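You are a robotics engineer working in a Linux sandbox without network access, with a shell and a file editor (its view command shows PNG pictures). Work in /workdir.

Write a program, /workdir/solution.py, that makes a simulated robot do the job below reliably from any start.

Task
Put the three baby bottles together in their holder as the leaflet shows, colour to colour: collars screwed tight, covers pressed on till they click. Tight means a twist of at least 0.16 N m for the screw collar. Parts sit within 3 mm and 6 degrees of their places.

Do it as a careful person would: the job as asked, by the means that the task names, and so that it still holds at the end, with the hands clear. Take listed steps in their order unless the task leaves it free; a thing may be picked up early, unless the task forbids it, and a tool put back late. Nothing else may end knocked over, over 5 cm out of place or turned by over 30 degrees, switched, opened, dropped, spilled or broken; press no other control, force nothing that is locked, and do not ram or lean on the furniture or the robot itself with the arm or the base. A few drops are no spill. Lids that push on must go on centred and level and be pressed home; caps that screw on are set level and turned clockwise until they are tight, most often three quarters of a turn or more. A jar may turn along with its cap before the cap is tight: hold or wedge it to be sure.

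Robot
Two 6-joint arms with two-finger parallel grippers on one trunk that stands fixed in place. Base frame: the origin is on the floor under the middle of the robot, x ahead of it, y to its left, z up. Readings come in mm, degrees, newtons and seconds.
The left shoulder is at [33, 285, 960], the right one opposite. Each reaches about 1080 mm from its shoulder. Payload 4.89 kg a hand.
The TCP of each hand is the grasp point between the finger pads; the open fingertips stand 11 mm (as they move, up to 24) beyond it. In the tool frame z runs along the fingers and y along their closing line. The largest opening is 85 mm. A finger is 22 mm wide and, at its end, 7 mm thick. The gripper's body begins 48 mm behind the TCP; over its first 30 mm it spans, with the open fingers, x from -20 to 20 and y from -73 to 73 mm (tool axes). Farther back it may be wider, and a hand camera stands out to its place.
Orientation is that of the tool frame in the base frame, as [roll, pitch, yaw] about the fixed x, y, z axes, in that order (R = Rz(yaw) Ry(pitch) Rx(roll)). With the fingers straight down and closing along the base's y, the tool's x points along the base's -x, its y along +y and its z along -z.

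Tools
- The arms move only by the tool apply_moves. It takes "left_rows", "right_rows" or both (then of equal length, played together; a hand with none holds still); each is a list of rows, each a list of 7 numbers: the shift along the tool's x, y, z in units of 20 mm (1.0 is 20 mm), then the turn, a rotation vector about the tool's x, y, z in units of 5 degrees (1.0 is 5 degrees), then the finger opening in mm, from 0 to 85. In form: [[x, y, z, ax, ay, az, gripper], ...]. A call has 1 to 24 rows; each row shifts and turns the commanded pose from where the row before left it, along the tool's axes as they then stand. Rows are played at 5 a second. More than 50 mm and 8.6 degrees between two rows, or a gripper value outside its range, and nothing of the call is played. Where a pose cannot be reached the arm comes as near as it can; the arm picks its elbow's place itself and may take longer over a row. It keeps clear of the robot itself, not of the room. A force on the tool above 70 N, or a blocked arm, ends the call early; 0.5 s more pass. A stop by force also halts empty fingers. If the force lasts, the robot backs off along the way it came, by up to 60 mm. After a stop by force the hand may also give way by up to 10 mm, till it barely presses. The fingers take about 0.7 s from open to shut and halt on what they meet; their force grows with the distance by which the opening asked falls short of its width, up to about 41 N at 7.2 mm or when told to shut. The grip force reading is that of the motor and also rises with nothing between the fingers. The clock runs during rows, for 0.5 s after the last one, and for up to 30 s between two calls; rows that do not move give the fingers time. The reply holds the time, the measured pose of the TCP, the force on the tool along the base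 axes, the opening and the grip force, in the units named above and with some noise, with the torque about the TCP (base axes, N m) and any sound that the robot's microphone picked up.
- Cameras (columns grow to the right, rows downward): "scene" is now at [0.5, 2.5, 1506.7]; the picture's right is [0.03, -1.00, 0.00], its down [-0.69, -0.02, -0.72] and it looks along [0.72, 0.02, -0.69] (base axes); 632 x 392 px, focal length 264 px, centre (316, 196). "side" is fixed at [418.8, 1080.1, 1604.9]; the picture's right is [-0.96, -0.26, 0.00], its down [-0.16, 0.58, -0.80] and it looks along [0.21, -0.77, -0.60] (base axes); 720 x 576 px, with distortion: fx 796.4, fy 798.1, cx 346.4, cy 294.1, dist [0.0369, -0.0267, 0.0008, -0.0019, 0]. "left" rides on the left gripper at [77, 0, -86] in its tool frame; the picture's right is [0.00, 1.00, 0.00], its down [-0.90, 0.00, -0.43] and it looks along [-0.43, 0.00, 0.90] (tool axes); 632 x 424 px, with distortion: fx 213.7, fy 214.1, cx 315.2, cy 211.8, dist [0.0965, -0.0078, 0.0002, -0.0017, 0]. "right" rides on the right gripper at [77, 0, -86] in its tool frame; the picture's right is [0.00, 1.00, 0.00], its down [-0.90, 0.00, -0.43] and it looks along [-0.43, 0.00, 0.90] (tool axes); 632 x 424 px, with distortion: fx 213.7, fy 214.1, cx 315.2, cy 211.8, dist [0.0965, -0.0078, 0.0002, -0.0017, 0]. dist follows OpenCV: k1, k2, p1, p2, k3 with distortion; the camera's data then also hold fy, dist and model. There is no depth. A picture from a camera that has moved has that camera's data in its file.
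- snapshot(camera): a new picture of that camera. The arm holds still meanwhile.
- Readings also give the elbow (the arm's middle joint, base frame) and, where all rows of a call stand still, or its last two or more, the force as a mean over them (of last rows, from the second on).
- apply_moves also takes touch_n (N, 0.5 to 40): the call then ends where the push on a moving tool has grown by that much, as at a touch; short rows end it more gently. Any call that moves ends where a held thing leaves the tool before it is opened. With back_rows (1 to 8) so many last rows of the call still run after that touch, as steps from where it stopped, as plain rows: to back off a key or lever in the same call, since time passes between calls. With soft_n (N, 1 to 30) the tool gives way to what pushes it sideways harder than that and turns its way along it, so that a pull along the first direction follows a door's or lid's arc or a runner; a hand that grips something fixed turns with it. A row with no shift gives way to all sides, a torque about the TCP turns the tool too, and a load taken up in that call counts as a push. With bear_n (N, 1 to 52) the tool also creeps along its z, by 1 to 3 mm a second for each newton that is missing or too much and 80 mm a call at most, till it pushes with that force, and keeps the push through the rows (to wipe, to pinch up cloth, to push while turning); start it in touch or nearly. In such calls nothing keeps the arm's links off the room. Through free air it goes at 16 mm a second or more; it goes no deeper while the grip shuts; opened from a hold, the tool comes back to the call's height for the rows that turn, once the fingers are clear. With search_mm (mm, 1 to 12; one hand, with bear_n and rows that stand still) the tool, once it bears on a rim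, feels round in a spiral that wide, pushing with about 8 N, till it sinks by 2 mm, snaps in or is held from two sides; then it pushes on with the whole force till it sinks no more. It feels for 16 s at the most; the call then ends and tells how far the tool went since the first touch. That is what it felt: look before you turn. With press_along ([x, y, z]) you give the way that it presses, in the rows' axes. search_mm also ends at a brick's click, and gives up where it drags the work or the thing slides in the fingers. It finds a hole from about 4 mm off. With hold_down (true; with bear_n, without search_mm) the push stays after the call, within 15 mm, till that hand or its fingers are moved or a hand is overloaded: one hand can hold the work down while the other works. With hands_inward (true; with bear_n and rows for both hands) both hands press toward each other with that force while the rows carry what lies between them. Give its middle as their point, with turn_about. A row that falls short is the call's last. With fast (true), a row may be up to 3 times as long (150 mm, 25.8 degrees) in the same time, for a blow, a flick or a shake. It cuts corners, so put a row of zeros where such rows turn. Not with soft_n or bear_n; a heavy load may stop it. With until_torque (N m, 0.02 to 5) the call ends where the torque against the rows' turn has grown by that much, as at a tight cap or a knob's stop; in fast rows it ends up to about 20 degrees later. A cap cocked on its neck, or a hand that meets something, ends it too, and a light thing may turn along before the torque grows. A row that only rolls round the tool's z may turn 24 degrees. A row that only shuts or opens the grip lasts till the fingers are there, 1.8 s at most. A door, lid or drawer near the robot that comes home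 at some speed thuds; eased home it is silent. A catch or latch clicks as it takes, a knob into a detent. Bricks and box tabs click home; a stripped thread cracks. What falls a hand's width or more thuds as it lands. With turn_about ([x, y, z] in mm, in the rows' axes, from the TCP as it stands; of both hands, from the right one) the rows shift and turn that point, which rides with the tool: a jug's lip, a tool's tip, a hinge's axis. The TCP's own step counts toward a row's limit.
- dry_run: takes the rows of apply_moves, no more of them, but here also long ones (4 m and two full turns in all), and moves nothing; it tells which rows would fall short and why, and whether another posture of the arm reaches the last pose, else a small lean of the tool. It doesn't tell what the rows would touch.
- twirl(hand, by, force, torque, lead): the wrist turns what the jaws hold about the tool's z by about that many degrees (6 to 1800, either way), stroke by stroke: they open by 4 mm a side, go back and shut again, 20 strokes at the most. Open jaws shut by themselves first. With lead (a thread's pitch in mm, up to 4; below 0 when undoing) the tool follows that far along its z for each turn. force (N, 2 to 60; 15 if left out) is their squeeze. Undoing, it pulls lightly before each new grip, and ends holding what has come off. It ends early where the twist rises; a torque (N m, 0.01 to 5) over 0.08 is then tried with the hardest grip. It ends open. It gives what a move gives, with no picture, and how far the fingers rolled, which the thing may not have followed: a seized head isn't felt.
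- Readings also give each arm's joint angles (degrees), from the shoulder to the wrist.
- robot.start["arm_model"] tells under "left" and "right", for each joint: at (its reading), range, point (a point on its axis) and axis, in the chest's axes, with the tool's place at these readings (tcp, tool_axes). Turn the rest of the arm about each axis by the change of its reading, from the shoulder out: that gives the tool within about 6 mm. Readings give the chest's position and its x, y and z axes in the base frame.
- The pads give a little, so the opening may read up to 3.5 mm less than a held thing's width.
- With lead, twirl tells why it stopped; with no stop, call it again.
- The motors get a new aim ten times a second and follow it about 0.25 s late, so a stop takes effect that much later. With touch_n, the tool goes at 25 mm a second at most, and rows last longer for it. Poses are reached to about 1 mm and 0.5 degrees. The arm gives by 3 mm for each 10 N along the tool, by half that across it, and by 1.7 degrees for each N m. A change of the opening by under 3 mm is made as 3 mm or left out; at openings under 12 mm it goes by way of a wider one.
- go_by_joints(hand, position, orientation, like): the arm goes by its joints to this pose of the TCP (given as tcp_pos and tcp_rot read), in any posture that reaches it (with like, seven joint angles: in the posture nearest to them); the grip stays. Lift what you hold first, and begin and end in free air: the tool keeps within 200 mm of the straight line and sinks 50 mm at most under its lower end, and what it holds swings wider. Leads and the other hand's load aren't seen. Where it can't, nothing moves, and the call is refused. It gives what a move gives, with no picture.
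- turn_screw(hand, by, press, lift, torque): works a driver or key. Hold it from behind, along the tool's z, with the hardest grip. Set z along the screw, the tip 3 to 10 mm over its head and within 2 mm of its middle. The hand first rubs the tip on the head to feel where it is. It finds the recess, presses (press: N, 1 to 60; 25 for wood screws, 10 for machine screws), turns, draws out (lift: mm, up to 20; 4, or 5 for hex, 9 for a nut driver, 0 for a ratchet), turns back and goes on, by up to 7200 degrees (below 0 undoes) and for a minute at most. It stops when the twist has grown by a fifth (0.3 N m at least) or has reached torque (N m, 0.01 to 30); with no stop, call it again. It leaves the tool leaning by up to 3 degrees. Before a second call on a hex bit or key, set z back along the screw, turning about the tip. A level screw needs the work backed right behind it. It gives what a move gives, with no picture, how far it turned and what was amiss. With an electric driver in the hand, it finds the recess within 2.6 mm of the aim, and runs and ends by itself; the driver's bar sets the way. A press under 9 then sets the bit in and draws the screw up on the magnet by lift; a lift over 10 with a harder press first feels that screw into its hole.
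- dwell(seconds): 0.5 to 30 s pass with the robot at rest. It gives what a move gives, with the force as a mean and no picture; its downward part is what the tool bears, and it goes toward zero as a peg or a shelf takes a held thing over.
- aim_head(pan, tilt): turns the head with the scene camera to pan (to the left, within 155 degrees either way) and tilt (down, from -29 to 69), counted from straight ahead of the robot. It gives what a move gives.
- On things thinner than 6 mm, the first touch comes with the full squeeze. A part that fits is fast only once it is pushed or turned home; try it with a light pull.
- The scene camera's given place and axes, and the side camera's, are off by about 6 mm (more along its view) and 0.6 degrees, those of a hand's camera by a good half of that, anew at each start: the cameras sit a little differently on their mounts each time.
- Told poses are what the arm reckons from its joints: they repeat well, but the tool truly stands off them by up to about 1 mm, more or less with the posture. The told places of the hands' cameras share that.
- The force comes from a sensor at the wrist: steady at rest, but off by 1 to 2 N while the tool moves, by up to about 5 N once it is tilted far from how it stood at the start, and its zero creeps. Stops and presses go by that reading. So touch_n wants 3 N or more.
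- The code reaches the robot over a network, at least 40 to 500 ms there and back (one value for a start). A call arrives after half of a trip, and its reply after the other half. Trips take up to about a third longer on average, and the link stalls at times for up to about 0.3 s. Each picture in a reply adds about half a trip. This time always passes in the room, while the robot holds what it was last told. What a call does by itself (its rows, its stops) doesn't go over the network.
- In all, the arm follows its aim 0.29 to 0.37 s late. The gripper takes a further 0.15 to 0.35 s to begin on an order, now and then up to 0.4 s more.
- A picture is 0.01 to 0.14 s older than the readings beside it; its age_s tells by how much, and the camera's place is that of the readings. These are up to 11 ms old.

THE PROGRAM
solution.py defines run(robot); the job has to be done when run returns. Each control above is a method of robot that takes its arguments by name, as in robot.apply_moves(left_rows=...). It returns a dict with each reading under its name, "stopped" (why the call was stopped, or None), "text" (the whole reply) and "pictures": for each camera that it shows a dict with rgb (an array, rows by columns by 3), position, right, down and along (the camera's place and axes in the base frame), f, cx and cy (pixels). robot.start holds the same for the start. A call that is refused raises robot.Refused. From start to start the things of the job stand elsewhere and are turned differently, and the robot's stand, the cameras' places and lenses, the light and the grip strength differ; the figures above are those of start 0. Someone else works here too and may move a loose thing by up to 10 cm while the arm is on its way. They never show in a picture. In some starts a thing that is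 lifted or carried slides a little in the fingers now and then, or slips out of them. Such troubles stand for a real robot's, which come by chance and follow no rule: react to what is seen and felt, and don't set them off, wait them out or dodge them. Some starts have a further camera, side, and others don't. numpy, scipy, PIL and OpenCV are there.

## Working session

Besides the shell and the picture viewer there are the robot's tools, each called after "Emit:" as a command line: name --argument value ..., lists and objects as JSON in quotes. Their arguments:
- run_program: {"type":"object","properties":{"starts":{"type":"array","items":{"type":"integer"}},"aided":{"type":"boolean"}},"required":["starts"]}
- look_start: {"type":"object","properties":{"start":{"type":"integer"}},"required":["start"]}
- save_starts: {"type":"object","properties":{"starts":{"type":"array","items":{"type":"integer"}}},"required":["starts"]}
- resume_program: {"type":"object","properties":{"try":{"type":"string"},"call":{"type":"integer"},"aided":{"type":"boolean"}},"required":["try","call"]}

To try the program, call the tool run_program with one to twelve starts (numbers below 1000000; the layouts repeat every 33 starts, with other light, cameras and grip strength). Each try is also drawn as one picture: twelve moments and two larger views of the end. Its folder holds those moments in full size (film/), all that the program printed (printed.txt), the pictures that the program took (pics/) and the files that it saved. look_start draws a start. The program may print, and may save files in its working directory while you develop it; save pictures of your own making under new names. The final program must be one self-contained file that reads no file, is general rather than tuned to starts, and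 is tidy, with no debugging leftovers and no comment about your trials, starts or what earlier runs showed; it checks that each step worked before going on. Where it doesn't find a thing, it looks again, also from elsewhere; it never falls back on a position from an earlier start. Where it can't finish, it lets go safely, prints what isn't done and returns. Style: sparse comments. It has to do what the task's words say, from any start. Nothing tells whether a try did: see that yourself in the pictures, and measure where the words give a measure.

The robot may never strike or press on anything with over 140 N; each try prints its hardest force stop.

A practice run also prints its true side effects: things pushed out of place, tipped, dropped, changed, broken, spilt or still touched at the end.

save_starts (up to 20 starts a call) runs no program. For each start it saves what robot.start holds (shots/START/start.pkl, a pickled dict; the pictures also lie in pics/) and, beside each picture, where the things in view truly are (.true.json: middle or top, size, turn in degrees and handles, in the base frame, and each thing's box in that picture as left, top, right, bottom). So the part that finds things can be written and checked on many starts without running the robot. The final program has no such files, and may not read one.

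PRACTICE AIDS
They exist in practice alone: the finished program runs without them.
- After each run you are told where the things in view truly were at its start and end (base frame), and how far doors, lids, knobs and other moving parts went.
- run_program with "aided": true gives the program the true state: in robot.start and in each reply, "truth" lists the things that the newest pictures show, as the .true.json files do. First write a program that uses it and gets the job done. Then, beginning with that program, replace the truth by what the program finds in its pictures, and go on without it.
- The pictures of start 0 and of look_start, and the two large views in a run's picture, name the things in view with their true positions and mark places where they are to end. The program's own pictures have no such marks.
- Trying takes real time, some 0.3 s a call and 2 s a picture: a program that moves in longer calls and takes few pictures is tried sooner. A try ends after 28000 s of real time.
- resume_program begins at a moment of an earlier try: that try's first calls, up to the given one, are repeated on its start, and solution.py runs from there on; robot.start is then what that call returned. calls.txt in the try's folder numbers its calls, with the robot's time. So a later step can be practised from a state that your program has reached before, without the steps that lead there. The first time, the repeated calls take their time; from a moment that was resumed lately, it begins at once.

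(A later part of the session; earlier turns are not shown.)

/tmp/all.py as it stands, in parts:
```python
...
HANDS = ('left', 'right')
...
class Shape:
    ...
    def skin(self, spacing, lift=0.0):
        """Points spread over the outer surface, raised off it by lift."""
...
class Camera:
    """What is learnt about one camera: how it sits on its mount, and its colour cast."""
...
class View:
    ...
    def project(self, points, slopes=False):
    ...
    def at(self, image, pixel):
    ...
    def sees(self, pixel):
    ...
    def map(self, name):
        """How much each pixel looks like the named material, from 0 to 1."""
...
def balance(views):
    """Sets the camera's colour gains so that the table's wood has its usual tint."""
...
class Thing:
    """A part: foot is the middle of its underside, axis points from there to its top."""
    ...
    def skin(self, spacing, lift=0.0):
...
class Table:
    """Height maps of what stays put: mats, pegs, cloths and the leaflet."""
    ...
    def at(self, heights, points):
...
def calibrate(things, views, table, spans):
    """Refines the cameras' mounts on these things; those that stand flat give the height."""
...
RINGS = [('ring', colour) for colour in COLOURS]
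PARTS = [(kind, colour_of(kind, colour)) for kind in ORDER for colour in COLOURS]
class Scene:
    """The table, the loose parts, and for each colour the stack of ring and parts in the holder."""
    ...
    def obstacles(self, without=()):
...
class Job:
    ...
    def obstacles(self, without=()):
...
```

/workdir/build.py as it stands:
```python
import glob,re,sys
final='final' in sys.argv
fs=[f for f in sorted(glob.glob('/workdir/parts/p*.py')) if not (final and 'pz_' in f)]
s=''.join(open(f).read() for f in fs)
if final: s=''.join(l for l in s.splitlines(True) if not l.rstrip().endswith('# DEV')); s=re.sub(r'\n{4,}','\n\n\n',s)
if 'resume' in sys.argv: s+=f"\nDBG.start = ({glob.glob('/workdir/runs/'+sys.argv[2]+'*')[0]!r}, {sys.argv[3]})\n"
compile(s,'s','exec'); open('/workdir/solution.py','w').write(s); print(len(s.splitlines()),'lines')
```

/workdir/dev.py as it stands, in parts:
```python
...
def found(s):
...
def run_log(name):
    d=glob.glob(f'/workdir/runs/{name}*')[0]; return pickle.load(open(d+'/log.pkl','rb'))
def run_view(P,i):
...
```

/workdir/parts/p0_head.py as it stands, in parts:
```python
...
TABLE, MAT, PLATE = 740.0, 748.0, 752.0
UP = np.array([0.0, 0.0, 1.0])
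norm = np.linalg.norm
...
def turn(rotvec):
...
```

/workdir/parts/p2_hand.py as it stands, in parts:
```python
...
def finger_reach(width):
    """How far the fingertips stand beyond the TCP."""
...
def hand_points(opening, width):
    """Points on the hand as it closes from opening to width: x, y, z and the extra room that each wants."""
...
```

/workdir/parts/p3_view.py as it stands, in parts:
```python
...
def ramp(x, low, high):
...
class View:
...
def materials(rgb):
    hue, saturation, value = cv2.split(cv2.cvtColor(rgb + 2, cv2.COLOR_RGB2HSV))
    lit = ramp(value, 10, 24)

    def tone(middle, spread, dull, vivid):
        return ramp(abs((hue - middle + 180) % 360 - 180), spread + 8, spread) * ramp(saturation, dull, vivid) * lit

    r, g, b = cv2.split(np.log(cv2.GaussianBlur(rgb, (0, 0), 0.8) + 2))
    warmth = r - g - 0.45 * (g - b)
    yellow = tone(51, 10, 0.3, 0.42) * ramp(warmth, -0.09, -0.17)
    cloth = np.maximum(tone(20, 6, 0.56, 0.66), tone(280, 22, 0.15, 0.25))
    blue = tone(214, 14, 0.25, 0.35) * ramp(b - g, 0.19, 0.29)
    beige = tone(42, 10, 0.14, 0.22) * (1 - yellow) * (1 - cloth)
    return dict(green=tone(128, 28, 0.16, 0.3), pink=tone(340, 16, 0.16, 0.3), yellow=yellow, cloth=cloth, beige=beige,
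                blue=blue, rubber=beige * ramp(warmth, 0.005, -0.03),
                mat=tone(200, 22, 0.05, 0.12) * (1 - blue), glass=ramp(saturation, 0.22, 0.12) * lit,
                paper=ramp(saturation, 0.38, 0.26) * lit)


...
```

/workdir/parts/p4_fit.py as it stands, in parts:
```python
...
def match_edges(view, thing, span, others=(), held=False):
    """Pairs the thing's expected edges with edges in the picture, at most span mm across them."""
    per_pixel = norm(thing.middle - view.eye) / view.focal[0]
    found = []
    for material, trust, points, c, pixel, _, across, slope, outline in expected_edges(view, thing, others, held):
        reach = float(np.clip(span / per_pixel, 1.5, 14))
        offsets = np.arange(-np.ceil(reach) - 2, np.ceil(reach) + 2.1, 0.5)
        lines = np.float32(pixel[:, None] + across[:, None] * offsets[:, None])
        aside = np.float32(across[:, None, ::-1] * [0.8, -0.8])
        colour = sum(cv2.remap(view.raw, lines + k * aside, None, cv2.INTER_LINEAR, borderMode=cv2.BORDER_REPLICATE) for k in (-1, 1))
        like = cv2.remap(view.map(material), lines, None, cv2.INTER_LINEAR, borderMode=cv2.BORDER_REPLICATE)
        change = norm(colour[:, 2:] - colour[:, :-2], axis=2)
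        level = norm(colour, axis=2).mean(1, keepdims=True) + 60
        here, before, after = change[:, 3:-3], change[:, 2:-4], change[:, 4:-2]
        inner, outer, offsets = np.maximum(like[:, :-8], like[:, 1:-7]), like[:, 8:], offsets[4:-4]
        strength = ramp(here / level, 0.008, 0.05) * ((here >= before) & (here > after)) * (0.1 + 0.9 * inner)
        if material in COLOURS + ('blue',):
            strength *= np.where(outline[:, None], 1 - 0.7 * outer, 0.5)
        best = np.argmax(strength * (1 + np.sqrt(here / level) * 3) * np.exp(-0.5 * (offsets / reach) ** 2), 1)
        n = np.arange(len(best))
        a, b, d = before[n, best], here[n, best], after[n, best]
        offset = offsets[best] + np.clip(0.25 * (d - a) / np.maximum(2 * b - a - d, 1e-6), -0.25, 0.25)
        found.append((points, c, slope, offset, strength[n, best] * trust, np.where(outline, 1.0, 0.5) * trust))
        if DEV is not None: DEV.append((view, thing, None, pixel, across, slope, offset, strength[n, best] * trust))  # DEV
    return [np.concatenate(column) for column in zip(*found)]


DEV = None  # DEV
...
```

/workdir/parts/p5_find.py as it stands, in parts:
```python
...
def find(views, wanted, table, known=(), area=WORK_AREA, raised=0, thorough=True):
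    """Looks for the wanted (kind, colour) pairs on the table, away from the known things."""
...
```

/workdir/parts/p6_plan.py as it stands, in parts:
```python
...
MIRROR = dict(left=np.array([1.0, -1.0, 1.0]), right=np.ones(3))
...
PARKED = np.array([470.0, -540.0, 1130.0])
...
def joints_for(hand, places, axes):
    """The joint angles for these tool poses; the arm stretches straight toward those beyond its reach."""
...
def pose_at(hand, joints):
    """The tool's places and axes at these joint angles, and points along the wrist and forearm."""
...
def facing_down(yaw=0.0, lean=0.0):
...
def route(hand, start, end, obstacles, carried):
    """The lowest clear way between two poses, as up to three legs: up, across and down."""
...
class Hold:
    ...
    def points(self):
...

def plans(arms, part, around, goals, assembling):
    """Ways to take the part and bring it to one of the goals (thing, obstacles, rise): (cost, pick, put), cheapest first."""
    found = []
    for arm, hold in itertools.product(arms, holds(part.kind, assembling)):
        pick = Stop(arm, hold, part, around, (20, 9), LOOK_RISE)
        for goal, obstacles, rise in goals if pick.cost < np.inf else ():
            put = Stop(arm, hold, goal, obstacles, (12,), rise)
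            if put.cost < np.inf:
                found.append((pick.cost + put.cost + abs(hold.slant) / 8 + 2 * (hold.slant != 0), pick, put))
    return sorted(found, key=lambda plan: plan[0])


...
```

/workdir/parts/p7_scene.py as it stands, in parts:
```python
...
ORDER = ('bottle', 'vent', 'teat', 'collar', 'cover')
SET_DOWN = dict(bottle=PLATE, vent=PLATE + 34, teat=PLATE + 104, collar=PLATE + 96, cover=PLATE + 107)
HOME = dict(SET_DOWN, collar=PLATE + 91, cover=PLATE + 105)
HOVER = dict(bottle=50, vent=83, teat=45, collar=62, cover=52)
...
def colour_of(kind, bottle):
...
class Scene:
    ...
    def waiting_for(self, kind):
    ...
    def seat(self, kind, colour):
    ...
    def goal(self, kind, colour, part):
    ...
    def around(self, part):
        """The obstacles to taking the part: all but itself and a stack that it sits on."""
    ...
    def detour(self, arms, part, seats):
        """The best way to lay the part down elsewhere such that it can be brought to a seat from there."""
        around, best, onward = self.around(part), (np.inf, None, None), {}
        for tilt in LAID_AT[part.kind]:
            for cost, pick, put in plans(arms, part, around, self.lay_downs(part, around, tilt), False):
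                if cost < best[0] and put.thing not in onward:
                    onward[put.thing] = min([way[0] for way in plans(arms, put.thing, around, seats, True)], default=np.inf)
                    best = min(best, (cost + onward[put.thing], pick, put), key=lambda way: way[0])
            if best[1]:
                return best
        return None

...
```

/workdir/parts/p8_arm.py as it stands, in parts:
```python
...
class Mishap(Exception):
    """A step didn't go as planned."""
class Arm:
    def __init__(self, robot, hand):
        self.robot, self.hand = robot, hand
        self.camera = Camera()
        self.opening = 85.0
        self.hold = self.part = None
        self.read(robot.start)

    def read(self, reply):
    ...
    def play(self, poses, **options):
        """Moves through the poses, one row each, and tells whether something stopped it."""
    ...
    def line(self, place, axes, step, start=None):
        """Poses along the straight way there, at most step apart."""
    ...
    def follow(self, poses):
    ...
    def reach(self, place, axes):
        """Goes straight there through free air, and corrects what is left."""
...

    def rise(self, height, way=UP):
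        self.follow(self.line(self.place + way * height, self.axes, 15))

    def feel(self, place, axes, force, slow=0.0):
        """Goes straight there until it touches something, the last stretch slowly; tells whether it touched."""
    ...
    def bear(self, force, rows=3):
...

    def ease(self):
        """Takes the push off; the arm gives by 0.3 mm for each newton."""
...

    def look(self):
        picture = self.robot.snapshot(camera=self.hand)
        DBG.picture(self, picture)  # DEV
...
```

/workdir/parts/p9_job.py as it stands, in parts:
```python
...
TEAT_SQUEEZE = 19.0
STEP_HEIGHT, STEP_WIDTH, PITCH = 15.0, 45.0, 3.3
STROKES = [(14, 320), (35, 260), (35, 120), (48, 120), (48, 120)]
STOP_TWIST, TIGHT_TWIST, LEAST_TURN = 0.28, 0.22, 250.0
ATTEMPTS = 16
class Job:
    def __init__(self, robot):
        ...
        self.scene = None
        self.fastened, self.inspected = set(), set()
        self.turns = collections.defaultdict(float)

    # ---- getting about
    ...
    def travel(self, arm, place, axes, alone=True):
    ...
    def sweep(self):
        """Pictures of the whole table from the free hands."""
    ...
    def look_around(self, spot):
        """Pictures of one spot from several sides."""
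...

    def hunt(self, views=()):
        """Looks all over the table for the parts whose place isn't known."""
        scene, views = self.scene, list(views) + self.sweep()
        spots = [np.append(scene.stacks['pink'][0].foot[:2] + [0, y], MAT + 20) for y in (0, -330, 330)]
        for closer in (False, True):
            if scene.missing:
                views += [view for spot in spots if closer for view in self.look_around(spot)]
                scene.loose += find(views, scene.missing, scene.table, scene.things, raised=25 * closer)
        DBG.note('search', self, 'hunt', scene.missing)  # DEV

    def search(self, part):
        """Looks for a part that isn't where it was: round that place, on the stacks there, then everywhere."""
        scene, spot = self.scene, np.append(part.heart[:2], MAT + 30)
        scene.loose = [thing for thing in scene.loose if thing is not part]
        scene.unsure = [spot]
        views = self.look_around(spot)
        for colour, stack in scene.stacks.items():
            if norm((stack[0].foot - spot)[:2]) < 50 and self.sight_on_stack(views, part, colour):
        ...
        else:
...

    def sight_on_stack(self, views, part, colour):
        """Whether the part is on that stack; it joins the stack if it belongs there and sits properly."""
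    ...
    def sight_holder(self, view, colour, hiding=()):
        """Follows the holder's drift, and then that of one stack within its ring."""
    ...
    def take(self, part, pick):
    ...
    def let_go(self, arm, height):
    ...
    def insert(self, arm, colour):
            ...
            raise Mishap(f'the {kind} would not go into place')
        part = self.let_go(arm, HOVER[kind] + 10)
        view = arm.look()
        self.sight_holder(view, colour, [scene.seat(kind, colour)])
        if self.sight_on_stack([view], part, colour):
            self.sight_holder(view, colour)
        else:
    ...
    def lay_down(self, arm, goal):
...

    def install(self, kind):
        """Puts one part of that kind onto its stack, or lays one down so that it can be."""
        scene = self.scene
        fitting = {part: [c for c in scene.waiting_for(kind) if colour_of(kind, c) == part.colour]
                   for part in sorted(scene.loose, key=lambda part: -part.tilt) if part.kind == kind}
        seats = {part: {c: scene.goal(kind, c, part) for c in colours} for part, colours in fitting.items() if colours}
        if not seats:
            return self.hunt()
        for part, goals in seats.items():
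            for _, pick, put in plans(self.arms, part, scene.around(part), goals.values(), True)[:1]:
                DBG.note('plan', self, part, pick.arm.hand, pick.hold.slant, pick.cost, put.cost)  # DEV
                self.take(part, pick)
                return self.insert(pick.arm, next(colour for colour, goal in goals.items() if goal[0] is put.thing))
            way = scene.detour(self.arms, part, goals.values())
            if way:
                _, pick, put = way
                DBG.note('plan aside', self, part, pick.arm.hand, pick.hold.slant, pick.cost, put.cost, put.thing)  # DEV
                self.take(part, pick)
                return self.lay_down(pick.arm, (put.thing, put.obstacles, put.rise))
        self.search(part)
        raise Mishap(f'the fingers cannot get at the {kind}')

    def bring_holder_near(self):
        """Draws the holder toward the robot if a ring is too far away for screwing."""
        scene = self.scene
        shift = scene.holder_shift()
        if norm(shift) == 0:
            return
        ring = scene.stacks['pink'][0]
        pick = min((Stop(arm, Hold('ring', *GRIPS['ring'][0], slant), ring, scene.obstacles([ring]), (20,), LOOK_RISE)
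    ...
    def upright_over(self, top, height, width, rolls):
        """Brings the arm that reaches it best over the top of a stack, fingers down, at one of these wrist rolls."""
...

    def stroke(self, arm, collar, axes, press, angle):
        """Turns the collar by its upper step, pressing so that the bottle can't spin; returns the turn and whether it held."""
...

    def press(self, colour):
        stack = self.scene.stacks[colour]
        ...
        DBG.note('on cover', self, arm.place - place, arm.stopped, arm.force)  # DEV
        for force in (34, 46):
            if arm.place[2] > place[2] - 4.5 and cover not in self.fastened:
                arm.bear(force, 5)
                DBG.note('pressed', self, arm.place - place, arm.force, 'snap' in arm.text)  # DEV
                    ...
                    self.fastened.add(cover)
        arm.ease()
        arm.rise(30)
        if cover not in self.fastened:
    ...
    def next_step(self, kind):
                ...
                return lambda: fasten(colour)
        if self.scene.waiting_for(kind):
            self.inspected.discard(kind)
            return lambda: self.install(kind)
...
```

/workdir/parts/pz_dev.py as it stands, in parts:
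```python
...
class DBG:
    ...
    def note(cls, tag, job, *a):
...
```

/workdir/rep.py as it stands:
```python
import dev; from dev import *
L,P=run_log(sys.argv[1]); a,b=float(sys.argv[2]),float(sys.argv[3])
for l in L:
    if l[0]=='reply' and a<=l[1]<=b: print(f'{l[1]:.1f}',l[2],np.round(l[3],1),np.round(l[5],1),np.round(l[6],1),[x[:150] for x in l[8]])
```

```bash
cd /workdir && sed -i "s|d=glob.glob(f'/workdir/runs/{name}\*')\[0\]; return|d=sorted(glob.glob(f'/workdir/runs/{name}*'))[0]; return|" dev.py && python rep.py 020_start1 486 512 | cut -c1-170; grep " c25[3-9] " runs/020_start1/trace.txt | cut -c1-150; python show.py 020_start1 76:target:2 77:hold:2 78:placed:2 80:none
```

```text
490.3 right [728.3 104.3 930. ] 60.8 [0.1 0.6 0.1] []
491.6 right [726.8 102.7 929.9] 60.8 [-0.1  0.8 -0.5] []
492.7 right [727.1 103.1 929.2] 60.8 [-0.2 -0.1 -0.1] []
493.8 right [727.  102.  930.1] 60.8 [-0.2  0.4 -0.7] []
496.6 right [726.9 103.  885.5] 60.8 [-0.5 -0.2  0.5] []
498.6 right [727.3 101.9 887.7] 43.2 [ 0.5 -1.3  4.4] []
499.9 right [727.3 102.5 887.5] 43.2 [-0.6 -0.8 13.5] []
506.1 right [727.6 103.5 888.6] 27.9 [-1.1 -0.2 18.8] []
508.4 right [727.5 103.6 888.7] 60.1 [ 0.  -0.7  0.3] []
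509.5 right [726.3 102.7 890.1] 60.1 [-0.8 -0.3  1.1] []
510.8 right [726.5 102.8 909.9] 60.1 [-0.1 -0.2  0.2] []
 479.9 c253    p54 holder beige teat s0.46/666 d [-0.6  1.1  0.1] a0.0 err [-0.3  0.3 -0.4] tilt 0/0
 479.9 c253    p54 stack beige teat s0.43/110 d [0.8 0.5 0. ] a0.0 err [ 0.5  0.8 -0.4] tilt 0/0
 479.9 c253    p54 placed pink collar s0.73/157 d [-0.8 -0.3  2. ] a1.7 err [0.7 0.6 1.7] tilt 2/0
 479.9 c253    p54 holder pink collar s0.51/830 d [-0.2 -0.1  0.1] a0.0 err [ 1.3  0.8 -0.1] tilt 0/0
 479.9 c253    p54 stack pink collar s0.58/264 d [-0.   0.1  0. ] a0.0 err [ 1.3  0.8 -0.1] tilt 0/0
 479.9 c253 CHECKPOINT
 485.8 c255    p55 holder pink collar s0.51/915 d [-1.2 -1.1 -0. ] a0.0 err [ 0.1 -0.2 -0.1] tilt 0/0
 485.8 c255    p55 stack pink collar s0.64/287 d [-0.1 -0.  -0. ] a0.0 err [-0.  -0.3 -0.1] tilt 0/0
```

View /workdir/v/a.png

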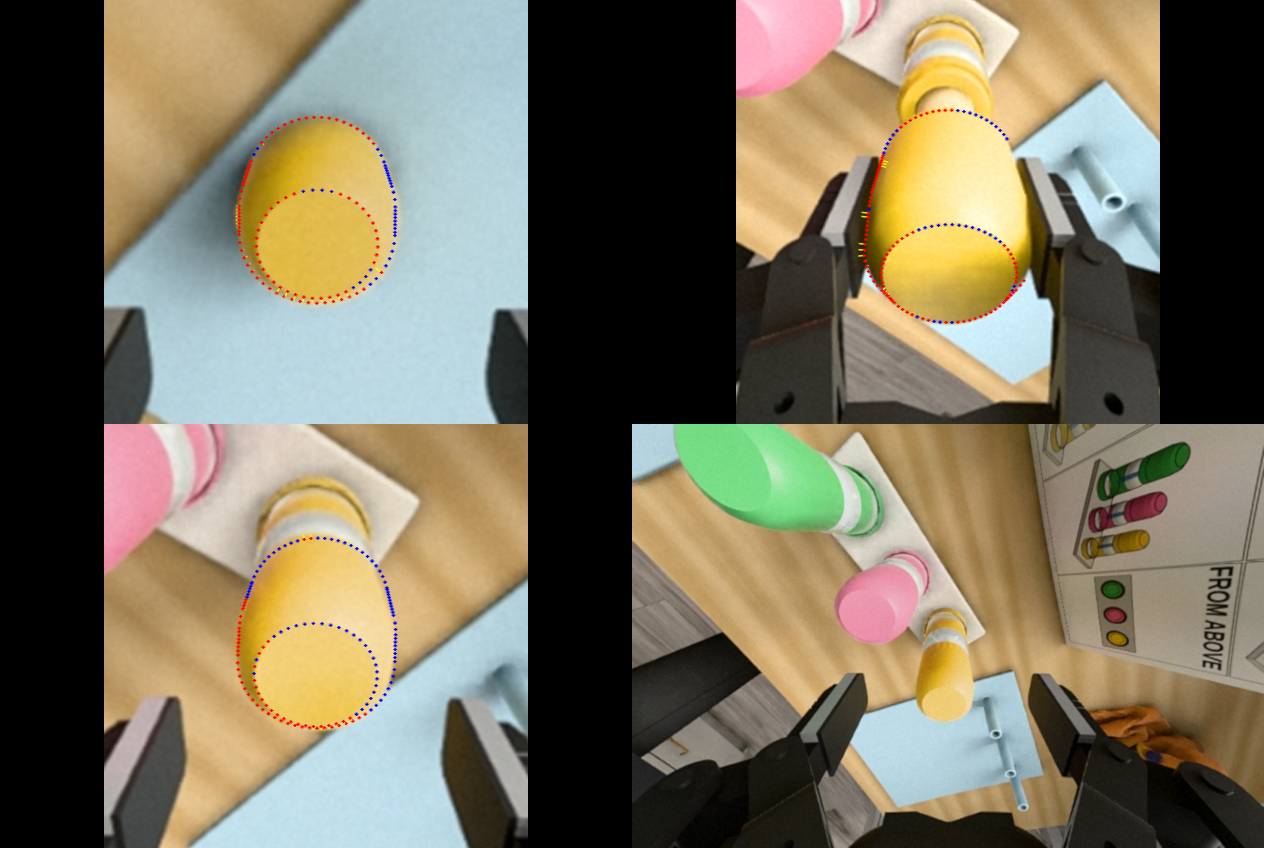

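```bash
cd /workdir && cat > t_col.py <<'E'
import dev; from dev import *
# colour statistics inside fitted parts
rows={}
for run in sys.argv[1:]:
    L,P=run_log(run); seen=set()
    for l in L:
        if l[0]=='fit' and l[2] in('target','placed','hold') and (l[3],l[2]) not in seen:
            t=Thing(*l[4][-1]); seen.add((l[3],l[2]))
            if t.kind not in('cover','collar') : continue
            v=run_view(P,l[3]); pts=t.skin(3,-1.5); px=v.project(pts); px=px[v.sees(px)]
            if t.kind=='collar' or len(px)<30: continue
            rgb=v.at(v.raw,px); c=np.log(rgb*v.camera.gain+2); w=c[:,0]-c[:,1]-.45*(c[:,1]-c[:,2])
            hsv=cv2.cvtColor(np.float32(rgb*v.camera.gain+2)[None],cv2.COLOR_RGB2HSV)[0]
            q=lambda x:np.percentile(x,[10,50,90])
            print(run,l[3],l[2],t.colour,f's{l[6]:.2f}','like %.2f'%v.at(v.map(t.colour),px).mean(),'hue',q(hsv[:,0]).round(),'sat',q(hsv[:,1]),'w',q(w),'max',q(rgb.max(1)).round()) if t.colour=='yellow' else None
E
python t_col.py 020_start1 020_start2 020_start10
```

```text
020_start1 76 target yellow s0.46 like 0.72 hue [43. 45. 46.] sat [0.42 0.64 0.85] w [-0.52 -0.2  -0.07] max [145. 224. 229.]
020_start1 77 hold yellow s0.33 like 0.72 hue [44. 46. 48.] sat [0.3  0.63 0.82] w [-0.48 -0.2  -0.07] max [180. 253. 255.]
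020_start1 78 placed yellow s0.28 like 0.36 hue [40. 43. 44.] sat [0.36 0.53 0.82] w [-0.4  -0.1  -0.02] max [194. 241. 244.]
020_start1 82 placed yellow s0.26 like 0.45 hue [42. 43. 47.] sat [0.4  0.51 0.88] w [-0.64 -0.09 -0.04] max [159. 224. 228.]
020_start2 67 target yellow s0.73 like 1.00 hue [45. 48. 49.] sat [0.79 0.88 0.93] w [-0.87 -0.68 -0.42] max [118. 148. 174.]
020_start2 68 hold yellow s0.52 like 0.97 hue [47. 49. 50.] sat [0.61 0.8  0.86] w [-0.65 -0.49 -0.21] max [138. 178. 226.]
020_start2 69 placed yellow s0.66 like 0.99 hue [47. 49. 49.] sat [0.71 0.82 0.86] w [-0.63 -0.52 -0.33] max [142. 197. 212.]
020_start10 64 target yellow s0.64 like 1.00 hue [44. 48. 49.] sat [0.79 0.89 0.94] w [-0.94 -0.68 -0.39] max [123. 176. 209.]
020_start10 65 hold yellow s0.52 like 0.98 hue [47. 48. 51.] sat [0.65 0.79 0.89] w [-0.72 -0.45 -0.28] max [131. 176. 254.]
020_start10 66 placed yellow s0.70 like 0.98 hue [48. 49. 52.] sat [0.53 0.79 0.89] w [-0.74 -0.48 -0.23] max [152. 247. 254.]
```

```bash
cd /workdir && cat > ed.py <<'E'
def sub(f,a,b,n=1):
    f='/workdir/parts/'+f; s=open(f).read(); assert s.count(a)>=1,(f,a); open(f,'w').write(s.replace(a,b,n))
def between(f,a,b,new):
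    f='/workdir/parts/'+f; s=open(f).read(); i=s.index(a); j=s.index(b,i+1) if b else len(s); open(f,'w').write(s[:i]+new+s[j:])
H,S,G,V,F,N,P,C,A,J,D='p0_head.py p1_shapes.py p2_hand.py p3_view.py p4_fit.py p5_find.py p6_plan.py p7_scene.py p8_arm.py p9_job.py pz_dev.py'.split()
E
python - <<'E'
from ed import *
between(A,"    def ease(self)","    def look(","")
sub(A,"""        self.follow(self.line(self.place + way * height, self.axes, 15))
""","""        goal, axes = self.place + way * height, self.axes
        self.play(self.line(goal, axes, 15) + [(goal, axes)])
        if norm(goal - self.place) > 5:  # after pressing, the first part of the way only takes the push off
            self.follow(self.line(goal, axes, 15))
""")
sub(V,"""    return dict(green=""","""    glare = tone(46, 8, 0.18, 0.3) * ramp(warmth, 0.0, -0.05) * ramp(value, 160, 205)
    return dict(glaring=np.maximum(yellow, glare), green=""")
sub(F,"like = cv2.remap(view.map(material), lines","like = cv2.remap(view.map('glaring' if material == 'yellow' else material), lines")
sub(P,"""def plans(arms, part, around, goals, assembling):
    \"\"\"Ways to take the part and bring it to one of the goals (thing, obstacles, rise): (cost, pick, put), cheapest first.\"\"\"
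""","""def connected(pick, put):
    \"\"\"Whether there is a clear way to the pick, and with the load on to the put.\"\"\"
    hand, start, end = pick.arm.hand, (pick.above, pick.axes), (put.above, put.axes)
    loaded = np.vstack([hand_points(pick.hold.width, pick.hold.width), pick.hold.points()])
    return (route(hand, (PARKED * MIRROR[hand], facing_down()), start, pick.obstacles, hand_points(pick.opening, pick.opening))
            and route(hand, start, end, pick.obstacles, loaded))


def plans(arms, part, around, goals, assembling):
    \"\"\"Ways to take the part and bring it to one of the goals (thing, obstacles, rise): (cost, pick, put), cheapest first.\"\"\"
""")
sub(P,"""                found.append((pick.cost + put.cost + abs(hold.slant) / 8 + 2 * (hold.slant != 0), pick, put))
    return sorted(found, key=lambda plan: plan[0])
""","""                awkward = abs(hold.slant) / 8 + 2 * (hold.slant != 0) + 2 * arm.failures[part.kind, part.colour, hold.slant]
                found.append((pick.cost + put.cost + awkward, pick, put))
    return (plan for plan in sorted(found, key=lambda plan: plan[0]) if connected(*plan[1:]))
""")
sub(A,"        self.hold = self.part = None\n","        self.hold = self.part = None\n        self.failures = collections.Counter()\n")
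sub(C,"""                    onward[put.thing] = min([way[0] for way in plans(arms, put.thing, around, seats, True)], default=np.inf)
                    best = min(best, (cost + onward[put.thing], pick, put), key=lambda way: way[0])
""","""                    onward[put.thing] = next(plans(arms, put.thing, around, seats, True), [np.inf])[0]
                    best = min(best, (cost + onward[put.thing], pick, put), key=lambda way: way[0])
""")
sub(C,"""                if cost < best[0] and put.thing not in onward:
""","""                if cost >= best[0]:
                    break
                if put.thing not in onward:
""")
between(J,"    def hunt(self","    def search(",'''    def hunt(self, views=()):
        """Looks all over the table and on the stacks for the parts whose place isn't known."""
        scene, views = self.scene, list(views) + self.sweep()
        scene.loose += find(views, scene.missing, scene.table, scene.things)
        for y in (0, -330, 330):
            if scene.missing:
                close = self.look_around(np.append(scene.stacks['pink'][0].foot[:2] + [0, y], MAT + 20))
                for colour, stack in scene.stacks.items():
                    due = ORDER[min(len(stack), len(ORDER)) - 1]
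                    if y == 0 and (due, colour_of(due, colour)) in scene.missing:
                        self.sight_on_stack(close, scene.seat(due, colour), colour)
                views += close
        if scene.missing:
            scene.loose += find(views, scene.missing, scene.table, scene.things, raised=25)
        DBG.note('search', self, 'hunt', scene.missing)  # DEV

''')
sub(J,"""        part = self.let_go(arm, HOVER[kind] + 10)
        view = arm.look()
""","""        part = self.let_go(arm, HOVER[kind] + 10)
        if kind in ('collar', 'cover'):  # these are checked by feel as they are fastened
            return scene.stacks[colour].append(scene.seat(kind, colour))
        view = arm.look()
""")
between(J,"    def install(self","    def bring_holder_near",'''    def install(self, kind):
        """Puts one part of that kind onto its stack, or lays one down so that it can be."""
        scene = self.scene
        fitting = {part: [c for c in scene.waiting_for(kind) if colour_of(kind, c) == part.colour]
                   for part in sorted(scene.loose, key=lambda part: -part.tilt) if part.kind == kind}
        seats = {part: {c: scene.goal(kind, c, part) for c in colours} for part, colours in fitting.items() if colours}
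        if not seats:
            self.hunts[kind] += 1
            return self.hunt()
        for part, goals in seats.items():
            direct = next(plans(self.arms, part, scene.around(part), goals.values(), True), None)
            way = direct or scene.detour(self.arms, part, goals.values())
            if way is None:
                continue
            _, pick, put = way
            DBG.note('plan' if direct else 'plan aside', self, part, pick.arm.hand, pick.hold.slant, pick.cost, put.cost, '' if direct else put.thing)  # DEV
            try:
                self.take(part, pick)
                if direct:
                    return self.insert(pick.arm, next(colour for colour, goal in goals.items() if goal[0] is put.thing))
                return self.lay_down(pick.arm, (put.thing, put.obstacles, put.rise))
            except Mishap:
                pick.arm.failures[kind, part.colour, pick.hold.slant] += 1
                raise
        self.hunts[kind] += 1
        self.search(part)
        raise Mishap(f'the fingers cannot get at the {kind}')

''')
between(J,"    def stroke(self","    def press(self",'''    def grip_collar(self, arm, collar, axes, height, width):
        """Shuts the fingers on the collar's body or upper step, and tells whether they are on it."""
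        arm.follow(list(zip(*pose_at(arm.hand, np.linspace(arm.joints, joints_for(arm.hand, arm.place, axes), 17)[1:])[:2])))
        place = collar.foot + UP * (height + finger_reach(width))
        arm.reach(np.append(place[:2], arm.place[2]), axes)
        for _ in range(3):
            arm.feel(place, axes, 5)
            arm.grip(0)
            DBG.note('on collar', self, arm.place - place, arm.width, arm.force, arm.moment)  # DEV
            excess = arm.width - width
            if -1.7 < excess < 2 and abs(arm.place[2] - place[2]) < 1.6:
                return True
            place = place + UP * np.sign(excess) * 1.3
            arm.grip(COLLAR_OPENING)
        return False

    def stroke(self, arm, collar, press, angle):
        """Turns the collar, pressing so that the bottle can't spin along; tells whether the twist rose."""
        slack, roll, width = arm.moment[2], arm.joints[5], arm.width
        arm.bear(press)
        DBG.note('bearing', self, arm.place - collar.foot, arm.width, arm.force, arm.moment)  # DEV
        rolls = np.linspace(0, angle, 25)[1:]
        stopped = arm.play([(arm.place, arm.axes @ turn(UP * r)) for r in rolls], bear_n=press, until_torque=STOP_TWIST)
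        held = 'torque' in arm.stopped if stopped else abs(arm.moment[2] - slack) > TIGHT_TWIST
        held = held and abs(arm.width - width) < 3
        self.turns[collar] = max(self.turns[collar] + (arm.joints[5] - roll) * MIRROR[arm.hand][1], 0)
        DBG.note('turned', self, arm.place - collar.foot, self.turns[collar], held, arm.width, arm.force, arm.moment)  # DEV
        collar.foot[2] = max(SET_DOWN['collar'] - self.turns[collar] / 360 * PITCH, HOME['collar'])
        arm.grip(COLLAR_OPENING)
        arm.rise(collar.foot[2] + 50 - arm.place[2])
        return held

    def screw(self, colour):
        stack = self.scene.stacks[colour]
        collar = stack[-1]
        arm, place, start = self.upright_over(collar, *COLLAR_STEP, [-160])
        arm.opening = COLLAR_OPENING
        self.travel(arm, place + UP * 45, start)
        self.sight_holder(arm.look(), colour)
        for grip, press, angle in STROKES[self.turns[collar] > LEAST_TURN:]:
            if not self.grip_collar(arm, collar, start, *grip):
                break
            if self.stroke(arm, collar, press, angle):
                back = self.turns[collar] + 40
                if self.turns[collar] > LEAST_TURN:
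                    self.fastened.add(collar)
                elif self.grip_collar(arm, collar, start @ turn(UP * back), *COLLAR_BODY):  # it jammed askew on the thread
                    self.stroke(arm, collar, 8, -back)
                break
        arm.rise(collar.foot[2] + 85 - arm.place[2])
        if collar not in self.fastened:
            if self.turns[collar] == 0:
                self.search(stack.pop())
            raise Mishap(f'the {colour} collar did not come tight')

''')
sub(J,"""STEP_HEIGHT, STEP_WIDTH, PITCH = 15.0, 45.0, 3.3
STROKES = [(14, 320), (35, 260), (35, 120), (48, 120), (48, 120)]
""","""# Grips for screwing (height of the fingertips, width), and strokes (grip, press, turn). Only the step bears a hard press.
COLLAR_BODY, COLLAR_STEP, COLLAR_OPENING, PITCH = (3.0, 49.0), (14.6, 45.0), 62.0, 3.3
STROKES = [(COLLAR_BODY, 11, 320), (COLLAR_STEP, 35, 280), (COLLAR_STEP, 35, 280), (COLLAR_STEP, 48, 200)]
""")
sub(J,"        self.turns = collections.defaultdict(float)\n","        self.turns, self.hunts = collections.Counter(), collections.Counter()\n")
sub(J,"        arm.ease()\n","")
sub(J,"            if arm.place[2] > place[2] - 4.5 and cover not in self.fastened:\n","            if on_top and cover not in self.fastened:\n")
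sub(J,"        for force in (34, 46):\n","        on_top = abs(arm.place[2] - place[2]) < 4\n        for force in (34, 46):\n")
sub(J,"        if self.scene.waiting_for(kind):\n","        if self.scene.waiting_for(kind) and self.hunts[kind] < 3:\n")
E
python build.py; cat t_plan.py
```

```text
1879 lines
import dev; from dev import *
class A:
    def __init__(s,h): s.hand=h; s.joints=joints_for(h,np.array([480,-600,1120.])*MIRROR[h],facing_down())
arms=[A(h) for h in HANDS]
for s in map(int,sys.argv[1:]):
    V,cams,T,F=found(s); sc=Scene(Table(V),F); t0=time.time()
    far=max(min(norm((r[0].foot-SHOULDER*MIRROR[h])[:2]) for h in HANDS) for r in sc.stacks.values())
    line=f'{s} far {far:.0f}:'
    for kind in ORDER:
        free=list(COLOURS); line+=f'\n   {kind:6}'
        for part in sorted([t for t in sc.loose if t.kind==kind],key=lambda t:-t.tilt):
            cols=[c for c in free if colour_of(kind,c)==part.colour]
            P=sc.direct_plans(arms,part,cols)
            if P:
                c,pick,put=P[0]; col=min(cols,key=lambda k:norm(sc.seat(kind,k).foot-put.thing.foot))
                h=pick.arm.hand; ob=sc.obstacles([part])
                r=route(h,(pick.above,pick.axes),(put.above,put.axes),ob,np.vstack([hand_points(pick.hold.width,pick.hold.width),pick.hold.points()]))
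                line+=f' | t{part.tilt:3.0f} {h[0]} b{pick.hold.slant:3d} c{pick.cost:3.0f}+{put.cost:3.0f} n{len(P):2d} '+('NOROUTE' if r is None else '/'.join(str(len(l)) for l in r))
            else:
                col=cols[0]; ob=sc.obstacles([part]); line+=f' | t{part.tilt:3.0f} NONE {part.middle.round()}'
                for tilt in ([77] if kind=='vent' else [0]):
                    Q=plans(arms,part,ob,sc.lay_downs(part,ob,tilt),False); line+=f' aux{len(Q)}'+(f' c{Q[0][0]:.0f} b{Q[0][1].hold.slant} w{Q[0][1].hold.width}' if Q else '')
            free.remove(col); sc.loose.remove(part); t=sc.seat(kind,col); t.foot[2]=HOME[kind]; sc.stacks[col].append(t)
    print(line,'%.0fs'%(time.time()-t0),flush=True)
```

```bash
cd /workdir && python - <<'E'
from ed import *
sub(J,"""        arm.follow(list(zip(*pose_at(arm.hand, np.linspace(arm.joints, joints_for(arm.hand, arm.place, axes), 17)[1:])[:2])))
""","""        arm.roll_to(axes)
""")
sub(A,"    def rise(self","""    def roll_to(self, axes):
        \"\"\"Turns the wrist the way that keeps it within its range.\"\"\"
        joints = joints_for(self.hand, self.place, axes)
        count = int(abs(joints - self.joints)[5] / 20)
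        if count:
            self.follow(list(zip(*pose_at(self.hand, np.linspace(self.joints, joints, count + 2)[1:])[:2])))

    def rise(self""")
E
python build.py; cat > sm.py <<'E'
import sys,glob,re
for d in sorted(glob.glob(f'/workdir/runs/{sys.argv[1]}_start*'),key=lambda d:int(d.split('start')[1])):
    try: T=open(d+'/trace.txt').read().split('\n')
    except FileNotFoundError: print(d,'no trace'); continue
    print('==',d.split('/')[-1],T[-2][:50])
    out=[]
    for l in T:
        if re.search('MISHAP|CRASH|search|aside|drag|thud|crack|nudge',l):
            k=re.sub(r'^ *[\d.]+ c\d+ +','',l)[:110]
            if out and out[-1][1]==k: out[-1][2]+=1
            else: out.append([' '.join(l.split()[:2]),k,1])
    for a,k,n in out[:int(sys.argv[2]) if len(sys.argv)>2 else 10]: print('  ',a,k,f'x{n}' if n>1 else '')
E
```

```text
1886 lines
```

Emit:
run_program --starts '[0,3,4,5,7,8,9,11,12,13,14,6]' --aided true

```text
start 0: the simulator could not run this start; take another

start 3: the program ran to its end; ended at 889 s after 433 calls; force stops 0; side effects: none; picture: runs/021_start3/film.png
truly, at the start (base frame, mm): bottle holder middle [690.0, 77.0, 755.0], turned 157.0 degrees; feeding bottle middle [771.0, 446.0, 799.0], turned -116.0 degrees; vent tube middle [789.0, -87.0, 757.0], turned 50.0 degrees; rubber teat middle [662.0, -101.0, 768.0], turned -17.0 degrees; feeding bottle middle [736.0, 293.0, 799.0], turned 88.0 degrees; vent tube middle [485.0, -198.0, 782.0], turned 19.0 degrees; rubber teat middle [823.0, -380.0, 760.0], turned -89.0 degrees; feeding bottle middle [640.0, 508.0, 799.0], turned -86.0 degrees; vent tube middle [841.0, -223.0, 782.0], turned -18.0 degrees; rubber teat middle [738.0, -234.0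, 768.0], turned 73.0 degrees; screw collar middle [839.0, -311.0, 755.0], turned -2.0 degrees; teat cover middle [637.0, 288.0, 771.0], turned 106.0 degrees; screw collar middle [553.0, -106.0, 758.0], turned 154.0 degrees; teat cover middle [540.0, 398.0, 771.0], turned -89.0 degrees; screw collar middle [576.0, -380.0, 750.0], turned -15.0 degrees; teat cover middle [572.0, 515.0, 771.0], turned 86.0 degrees
truly, at the end (base frame, mm): bottle holder middle [691.0, 79.0, 755.0], turned 157.0 degrees; feeding bottle middle [770.0, 44.0, 803.0], turned -147.0 degrees; vent tube middle [771.0, 44.0, 828.0], turned 75.0 degrees; rubber teat middle [692.0, 78.0, 876.0], turned -18.0 degrees; feeding bottle middle [691.0, 78.0, 803.0], turned 86.0 degrees; vent tube middle [613.0, 112.0, 828.0], turned -3.0 degrees; rubber teat middle [612.0, 112.0, 876.0], turned -169.0 degrees; feeding bottle middle [613.0, 112.0, 803.0], turned -170.0 degrees; vent tube middle [692.0, 78.0, 828.0], turned -5.0 degrees; rubber teat middle [770.0, 44.0, 876.0], turned 59.0 degrees; screw collar middle [770.0, 44.0, 854.0], turned -178.0 degrees; teat cover middle [770.0, 44.0, 880.0], turned 122.0 degrees; screw collar middle [691.0, 78.0, 854.0], turned -57.0 degrees; teat cover middle [691.0, 78.0, 880.0], turned -119.0 degrees; screw collar middle [613.0, 112.0, 854.0], turned 86.0 degrees; teat cover middle [613.0, 112.0, 880.0], turned 8.0 degrees
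The three bottles are assembled.

start 4: the program did not end by itself; ended at 56 s after 26 calls; force stops 0; side effects: none; picture: runs/021_start4/film.png
truly, at the start (base frame, mm): bottle holder middle [714.0, 30.0, 755.0], turned 180.0 degrees; feeding bottle middle [517.0, 380.0, 799.0], turned -57.0 degrees; vent tube middle [604.0, -170.0, 761.0], turned 108.0 degrees; rubber teat middle [702.0, -160.0, 768.0], turned 129.0 degrees; feeding bottle middle [712.0, 236.0, 799.0], turned 45.0 degrees; vent tube middle [636.0, -332.0, 761.0], turned 82.0 degrees; rubber teat middle [568.0, -266.0, 768.0], turned 153.0 degrees; feeding bottle middle [704.0, 355.0, 799.0], turned 60.0 degrees; vent tube middle [697.0, -277.0, 761.0], turned -18.0 degrees; rubber teat middle [848.0, -290.0, 764.0], turned -25.0 degrees; screw collar middle [494.0, -367.0, 755.0], turned -81.0 degrees; teat cover middle [564.0, 235.0, 771.0], turned -62.0 degrees; screw collar middle [514.0, -148.0, 758.0], turned -169.0 degrees; teat cover middle [795.0, 342.0, 771.0], turned 121.0 degrees; screw collar middle [840.0, -222.0, 755.0], turned 82.0 degrees; teat cover middle [624.0, 466.0, 768.0], turned 39.0 degrees
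truly, at the end (base frame, mm): bottle holder middle [714.0, 30.0, 755.0], turned 180.0 degrees; feeding bottle middle [517.0, 380.0, 799.0], turned -57.0 degrees; vent tube middle [604.0, -170.0, 761.0], turned 108.0 degrees; rubber teat middle [702.0, -160.0, 768.0], turned 129.0 degrees; feeding bottle middle [712.0, 236.0, 799.0], turned 45.0 degrees; vent tube middle [636.0, -332.0, 761.0], turned 82.0 degrees; rubber teat middle [568.0, -266.0, 768.0], turned 153.0 degrees; feeding bottle middle [704.0, 355.0, 799.0], turned 60.0 degrees; vent tube middle [697.0, -277.0, 761.0], turned -18.0 degrees; rubber teat middle [848.0, -290.0, 764.0], turned -25.0 degrees; screw collar middle [494.0, -367.0, 755.0], turned -81.0 degrees; teat cover middle [564.0, 235.0, 771.0], turned -62.0 degrees; screw collar middle [514.0, -148.0, 758.0], turned -169.0 degrees; teat cover middle [795.0, 342.0, 771.0], turned 121.0 degrees; screw collar middle [840.0, -222.0, 755.0], turned 82.0 degrees; teat cover middle [624.0, 466.0, 768.0], turned 39.0 degrees

start 5: the simulator could not run this start; take another

start 7: the program did not end by itself; ended at 45 s after 26 calls; force stops 0; side effects: none; picture: runs/021_start7/film.png
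truly, at the start (base frame, mm): bottle holder middle [805.0, 24.0, 755.0], turned -175.0 degrees; feeding bottle middle [882.0, 488.0, 799.0], turned -39.0 degrees; vent tube middle [983.0, -18.0, 772.0], turned -88.0 degrees; rubber teat middle [790.0, -131.0, 768.0], turned 93.0 degrees; feeding bottle middle [979.0, 199.0, 766.0], turned -152.0 degrees; vent tube middle [943.0, -314.0, 782.0], turned -93.0 degrees; rubber teat middle [853.0, -182.0, 768.0], turned -33.0 degrees; feeding bottle middle [760.0, 473.0, 799.0], turned 109.0 degrees; vent tube middle [877.0, -292.0, 761.0], turned 88.0 degrees; rubber teat middle [583.0, -202.0, 760.0], turned 40.0 degrees; screw collar middle [761.0, -385.0, 750.0], turned -100.0 degrees; teat cover middle [621.0, 281.0, 771.0], turned -139.0 degrees; screw collar middle [698.0, -113.0, 758.0], turned -156.0 degrees; teat cover middle [652.0, 427.0, 771.0], turned -147.0 degrees; screw collar middle [744.0, -229.0, 758.0], turned 140.0 degrees; teat cover middle [761.0, 326.0, 771.0], turned -174.0 degrees
truly, at the end (base frame, mm): bottle holder middle [805.0, 24.0, 755.0], turned -175.0 degrees; feeding bottle middle [882.0, 488.0, 799.0], turned -39.0 degrees; vent tube middle [983.0, -18.0, 772.0], turned -88.0 degrees; rubber teat middle [790.0, -131.0, 768.0], turned 93.0 degrees; feeding bottle middle [979.0, 199.0, 766.0], turned -152.0 degrees; vent tube middle [943.0, -314.0, 782.0], turned -93.0 degrees; rubber teat middle [853.0, -182.0, 768.0], turned -33.0 degrees; feeding bottle middle [760.0, 473.0, 799.0], turned 109.0 degrees; vent tube middle [877.0, -292.0, 761.0], turned 88.0 degrees; rubber teat middle [583.0, -202.0, 760.0], turned 40.0 degrees; screw collar middle [761.0, -385.0, 750.0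], turned -100.0 degrees; teat cover middle [621.0, 281.0, 771.0], turned -139.0 degrees; screw collar middle [698.0, -113.0, 758.0], turned -156.0 degrees; teat cover middle [652.0, 427.0, 771.0], turned -147.0 degrees; screw collar middle [744.0, -229.0, 758.0], turned 140.0 degrees; teat cover middle [761.0, 326.0, 771.0], turned -174.0 degrees

start 8: the program ran to its end; ended at 978 s after 457 calls; force stops 0; side effects: none; picture: runs/021_start8/film.png
truly, at the start (base frame, mm): bottle holder middle [787.0, 122.0, 755.0], turned -78.0 degrees; feeding bottle middle [875.0, 617.0, 765.0], turned 0.0 degrees; vent tube middle [936.0, -30.0, 757.0], turned -46.0 degrees; rubber teat middle [723.0, -75.0, 768.0], turned 169.0 degrees; feeding bottle middle [898.0, 318.0, 799.0], turned 137.0 degrees; vent tube middle [678.0, -320.0, 782.0], turned -8.0 degrees; rubber teat middle [596.0, -327.0, 760.0], turned 116.0 degrees; feeding bottle middle [653.0, 627.0, 766.0], turned 4.0 degrees; vent tube middle [849.0, -313.0, 757.0], turned -115.0 degrees; rubber teat middle [695.0, -175.0, 768.0], turned 61.0 degrees; screw collar middle [946.0, -121.0, 754.0], turned -178.0 degrees; teat cover middle [620.0, 294.0, 768.0], turned -40.0 degrees; screw collar middle [609.0, -38.0, 755.0], turned -71.0 degrees; teat cover middle [647.0, 382.0, 771.0], turned 112.0 degrees; screw collar middle [866.0, -172.0, 758.0], turned 99.0 degrees; teat cover middle [772.0, 531.0, 771.0], turned 109.0 degrees
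truly, at the end (base frame, mm): bottle holder middle [789.0, 121.0, 755.0], turned -79.0 degrees; feeding bottle middle [772.0, 205.0, 803.0], turned 119.0 degrees; vent tube middle [772.0, 204.0, 828.0], turned 89.0 degrees; rubber teat middle [772.0, 204.0, 876.0], turned -163.0 degrees; feeding bottle middle [789.0, 120.0, 803.0], turned 107.0 degrees; vent tube middle [789.0, 121.0, 828.0], turned 21.0 degrees; rubber teat middle [806.0, 36.0, 876.0], turned 91.0 degrees; feeding bottle middle [806.0, 36.0, 803.0], turned -87.0 degrees; vent tube middle [806.0, 36.0, 828.0], turned 109.0 degrees; rubber teat middle [789.0, 120.0, 876.0], turned 106.0 degrees; screw collar middle [772.0, 205.0, 854.0], turned 63.0 degrees; teat cover middle [772.0, 205.0, 880.0], turned -6.0 degrees; screw collar middle [789.0, 120.0, 854.0], turned 146.0 degrees; teat cover middle [789.0, 120.0, 880.0], turned 127.0 degrees; screw collar middle [806.0, 36.0, 854.0], turned -87.0 degrees; teat cover middle [806.0, 36.0, 880.0], turned 109.0 degrees
The three bottles are assembled.

start 9: the simulator could not run this start; take another

start 11: the program ran to its end; ended at 1027 s after 451 calls; force stops 0; side effects: none; picture: runs/021_start11/film.png
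truly, at the start (base frame, mm): bottle holder middle [653.0, -25.0, 755.0], turned -18.0 degrees; feeding bottle middle [782.0, 294.0, 799.0], turned 98.0 degrees; vent tube middle [735.0, -212.0, 761.0], turned 103.0 degrees; rubber teat middle [666.0, -192.0, 768.0], turned -73.0 degrees; feeding bottle middle [705.0, 193.0, 799.0], turned -23.0 degrees; vent tube middle [576.0, -478.0, 782.0], turned 48.0 degrees; rubber teat middle [493.0, -320.0, 765.0], turned 136.0 degrees; feeding bottle middle [698.0, 398.0, 799.0], turned 28.0 degrees; vent tube middle [834.0, -424.0, 757.0], turned -137.0 degrees; rubber teat middle [601.0, -292.0, 768.0], turned -47.0 degrees; screw collar middle [491.0, -416.0, 755.0], turned -120.0 degrees; teat cover middle [553.0, 215.0, 771.0], turned -143.0 degrees; screw collar middle [568.0, -181.0, 756.0], turned 170.0 degrees; teat cover middle [665.0, 299.0, 771.0], turned 162.0 degrees; screw collar middle [600.0, -382.0, 758.0], turned -154.0 degrees; teat cover middle [579.0, 307.0, 771.0], turned 163.0 degrees
truly, at the end (base frame, mm): bottle holder middle [654.0, -24.0, 755.0], turned -18.0 degrees; feeding bottle middle [573.0, 2.0, 803.0], turned 95.0 degrees; vent tube middle [737.0, -50.0, 828.0], turned 114.0 degrees; rubber teat middle [654.0, -25.0, 876.0], turned -73.0 degrees; feeding bottle middle [654.0, -25.0, 803.0], turned -39.0 degrees; vent tube middle [654.0, -25.0, 828.0], turned 45.0 degrees; rubber teat middle [737.0, -50.0, 876.0], turned 158.0 degrees; feeding bottle middle [737.0, -50.0, 803.0], turned 2.0 degrees; vent tube middle [573.0, 1.0, 828.0], turned -17.0 degrees; rubber teat middle [573.0, 1.0, 876.0], turned -4.0 degrees; screw collar middle [573.0, 2.0, 854.0], turned 144.0 degrees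; teat cover middle [573.0, 2.0, 880.0], turned -172.0 degrees; screw collar middle [654.0, -25.0, 854.0], turned -28.0 degrees; teat cover middle [654.0, -25.0, 880.0], turned 163.0 degrees; screw collar middle [737.0, -50.0, 854.0], turned 15.0 degrees; teat cover middle [737.0, -50.0, 880.0], turned 102.0 degrees
The three bottles are assembled.

start 12: the simulator could not run this start; take another

start 13: the simulator could not run this start; take another

start 14: the simulator could not run this start; take another

start 6: the simulator could not run this start; take another
```

```bash
cd /workdir; ls runs | grep 021; ls runs/021_start4 runs/021_start0; tail -5 runs/021_start4/printed.txt; dmesg 2>/dev/null | tail -5; free -m; cat /sys/fs/cgroup/memory.peak /sys/fs/cgroup/memory.events /sys/fs/cgroup/memory.max 2>/dev/null; df -h /workdir | tail -1; du -sh runs; python sm.py 021
```

```text
021_start0
021_start11
021_start12
021_start13
021_start14
021_start3
021_start4
021_start5
021_start6
021_start7
021_start8
021_start9
runs/021_start0:
pics
printed.txt
solution.py

runs/021_start4:
calls.txt
film
film.png
pics
printed.txt
solution.py
               total        used        free      shared  buff/cache   available
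Mem:            3984         346        3486          13         372        3637
Swap:              0           0           0
/dev/vda        252G  2.9G   79G   4% /
1.4G	runs
/workdir/runs/021_start0 no trace
== 021_start3  889.5 c433 END real 1112.55 cpu 93.09
/workdir/runs/021_start4 no trace
/workdir/runs/021_start5 no trace
/workdir/runs/021_start6 no trace
/workdir/runs/021_start7 no trace
== 021_start8  978.3 c457 END real 1134.44 cpu 95.35
/workdir/runs/021_start9 no trace
== 021_start11 1026.9 c451 END real 1159.87 cpu 106.73
   191.8 c89 plan aside <blue vent [ 736.3 -211.5  760.5] t77 s0.74> right 90 7.15 1.05 <blue vent [ 670.  -528.   753.7] t 
   266.8 c117 search [<blue vent [ 670.4 -527.6  753.2] t77 s0.74>] 
/workdir/runs/021_start12 no trace
/workdir/runs/021_start13 no trace
/workdir/runs/021_start14 no trace
```

```bash
cd /workdir && cat runs/021_start0/printed.txt | tail -5; ls runs/021_start0/pics | wc -l; tail -3 runs/021_start4/calls.txt; cat > t_mem.py <<'E'
import dev; from dev import *
import resource
def mem(t): print(t, 'peak MB', resource.getrusage(resource.RUSAGE_SELF).ru_maxrss//1024, 'cpu %.1f'%time.process_time(),flush=True)
mem('import')
L,P=run_log('021_start3'); mem('log')
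cams={h:Camera() for h in HANDS}; V=[]
for p in P[:12]:
    p=dict(p); p['rgb']=cv2.imdecode(p['rgb'],1); v=View(p,cams[p['hand']],(p['tcp'],p['axes']),p['width']); v.hand=p['hand']; V.append(v)
for h in HANDS: balance([v for v in V if v.hand==h])
mem('views'); [v.map('mat') for v in V]; mem('maps')
table=Table(V); mem('table')
F=find(V,RINGS+PARTS[-6:],table,thorough=False); mem('find1')
calibrate(F,V,table,(6,4,3,2)); mem('cal')
F=find(V,RINGS+PARTS,table); mem('find2')
sc=Scene(table,F); o=[sc.obstacles() for _ in range(9)]; mem('obst')
E
python t_mem.py
```

```text
32
24 51.6 s snapshot
25 55.1 s apply_moves
26 55.4 s snapshot
import peak MB 80 cpu 0.7
log peak MB 109 cpu 0.7
views peak MB 157 cpu 0.9
maps peak MB 305 cpu 1.4
table peak MB 350 cpu 4.8
find1 peak MB 501 cpu 12.8
cal peak MB 501 cpu 13.1
find2 peak MB 523 cpu 28.5
obst peak MB 523 cpu 29.0
```

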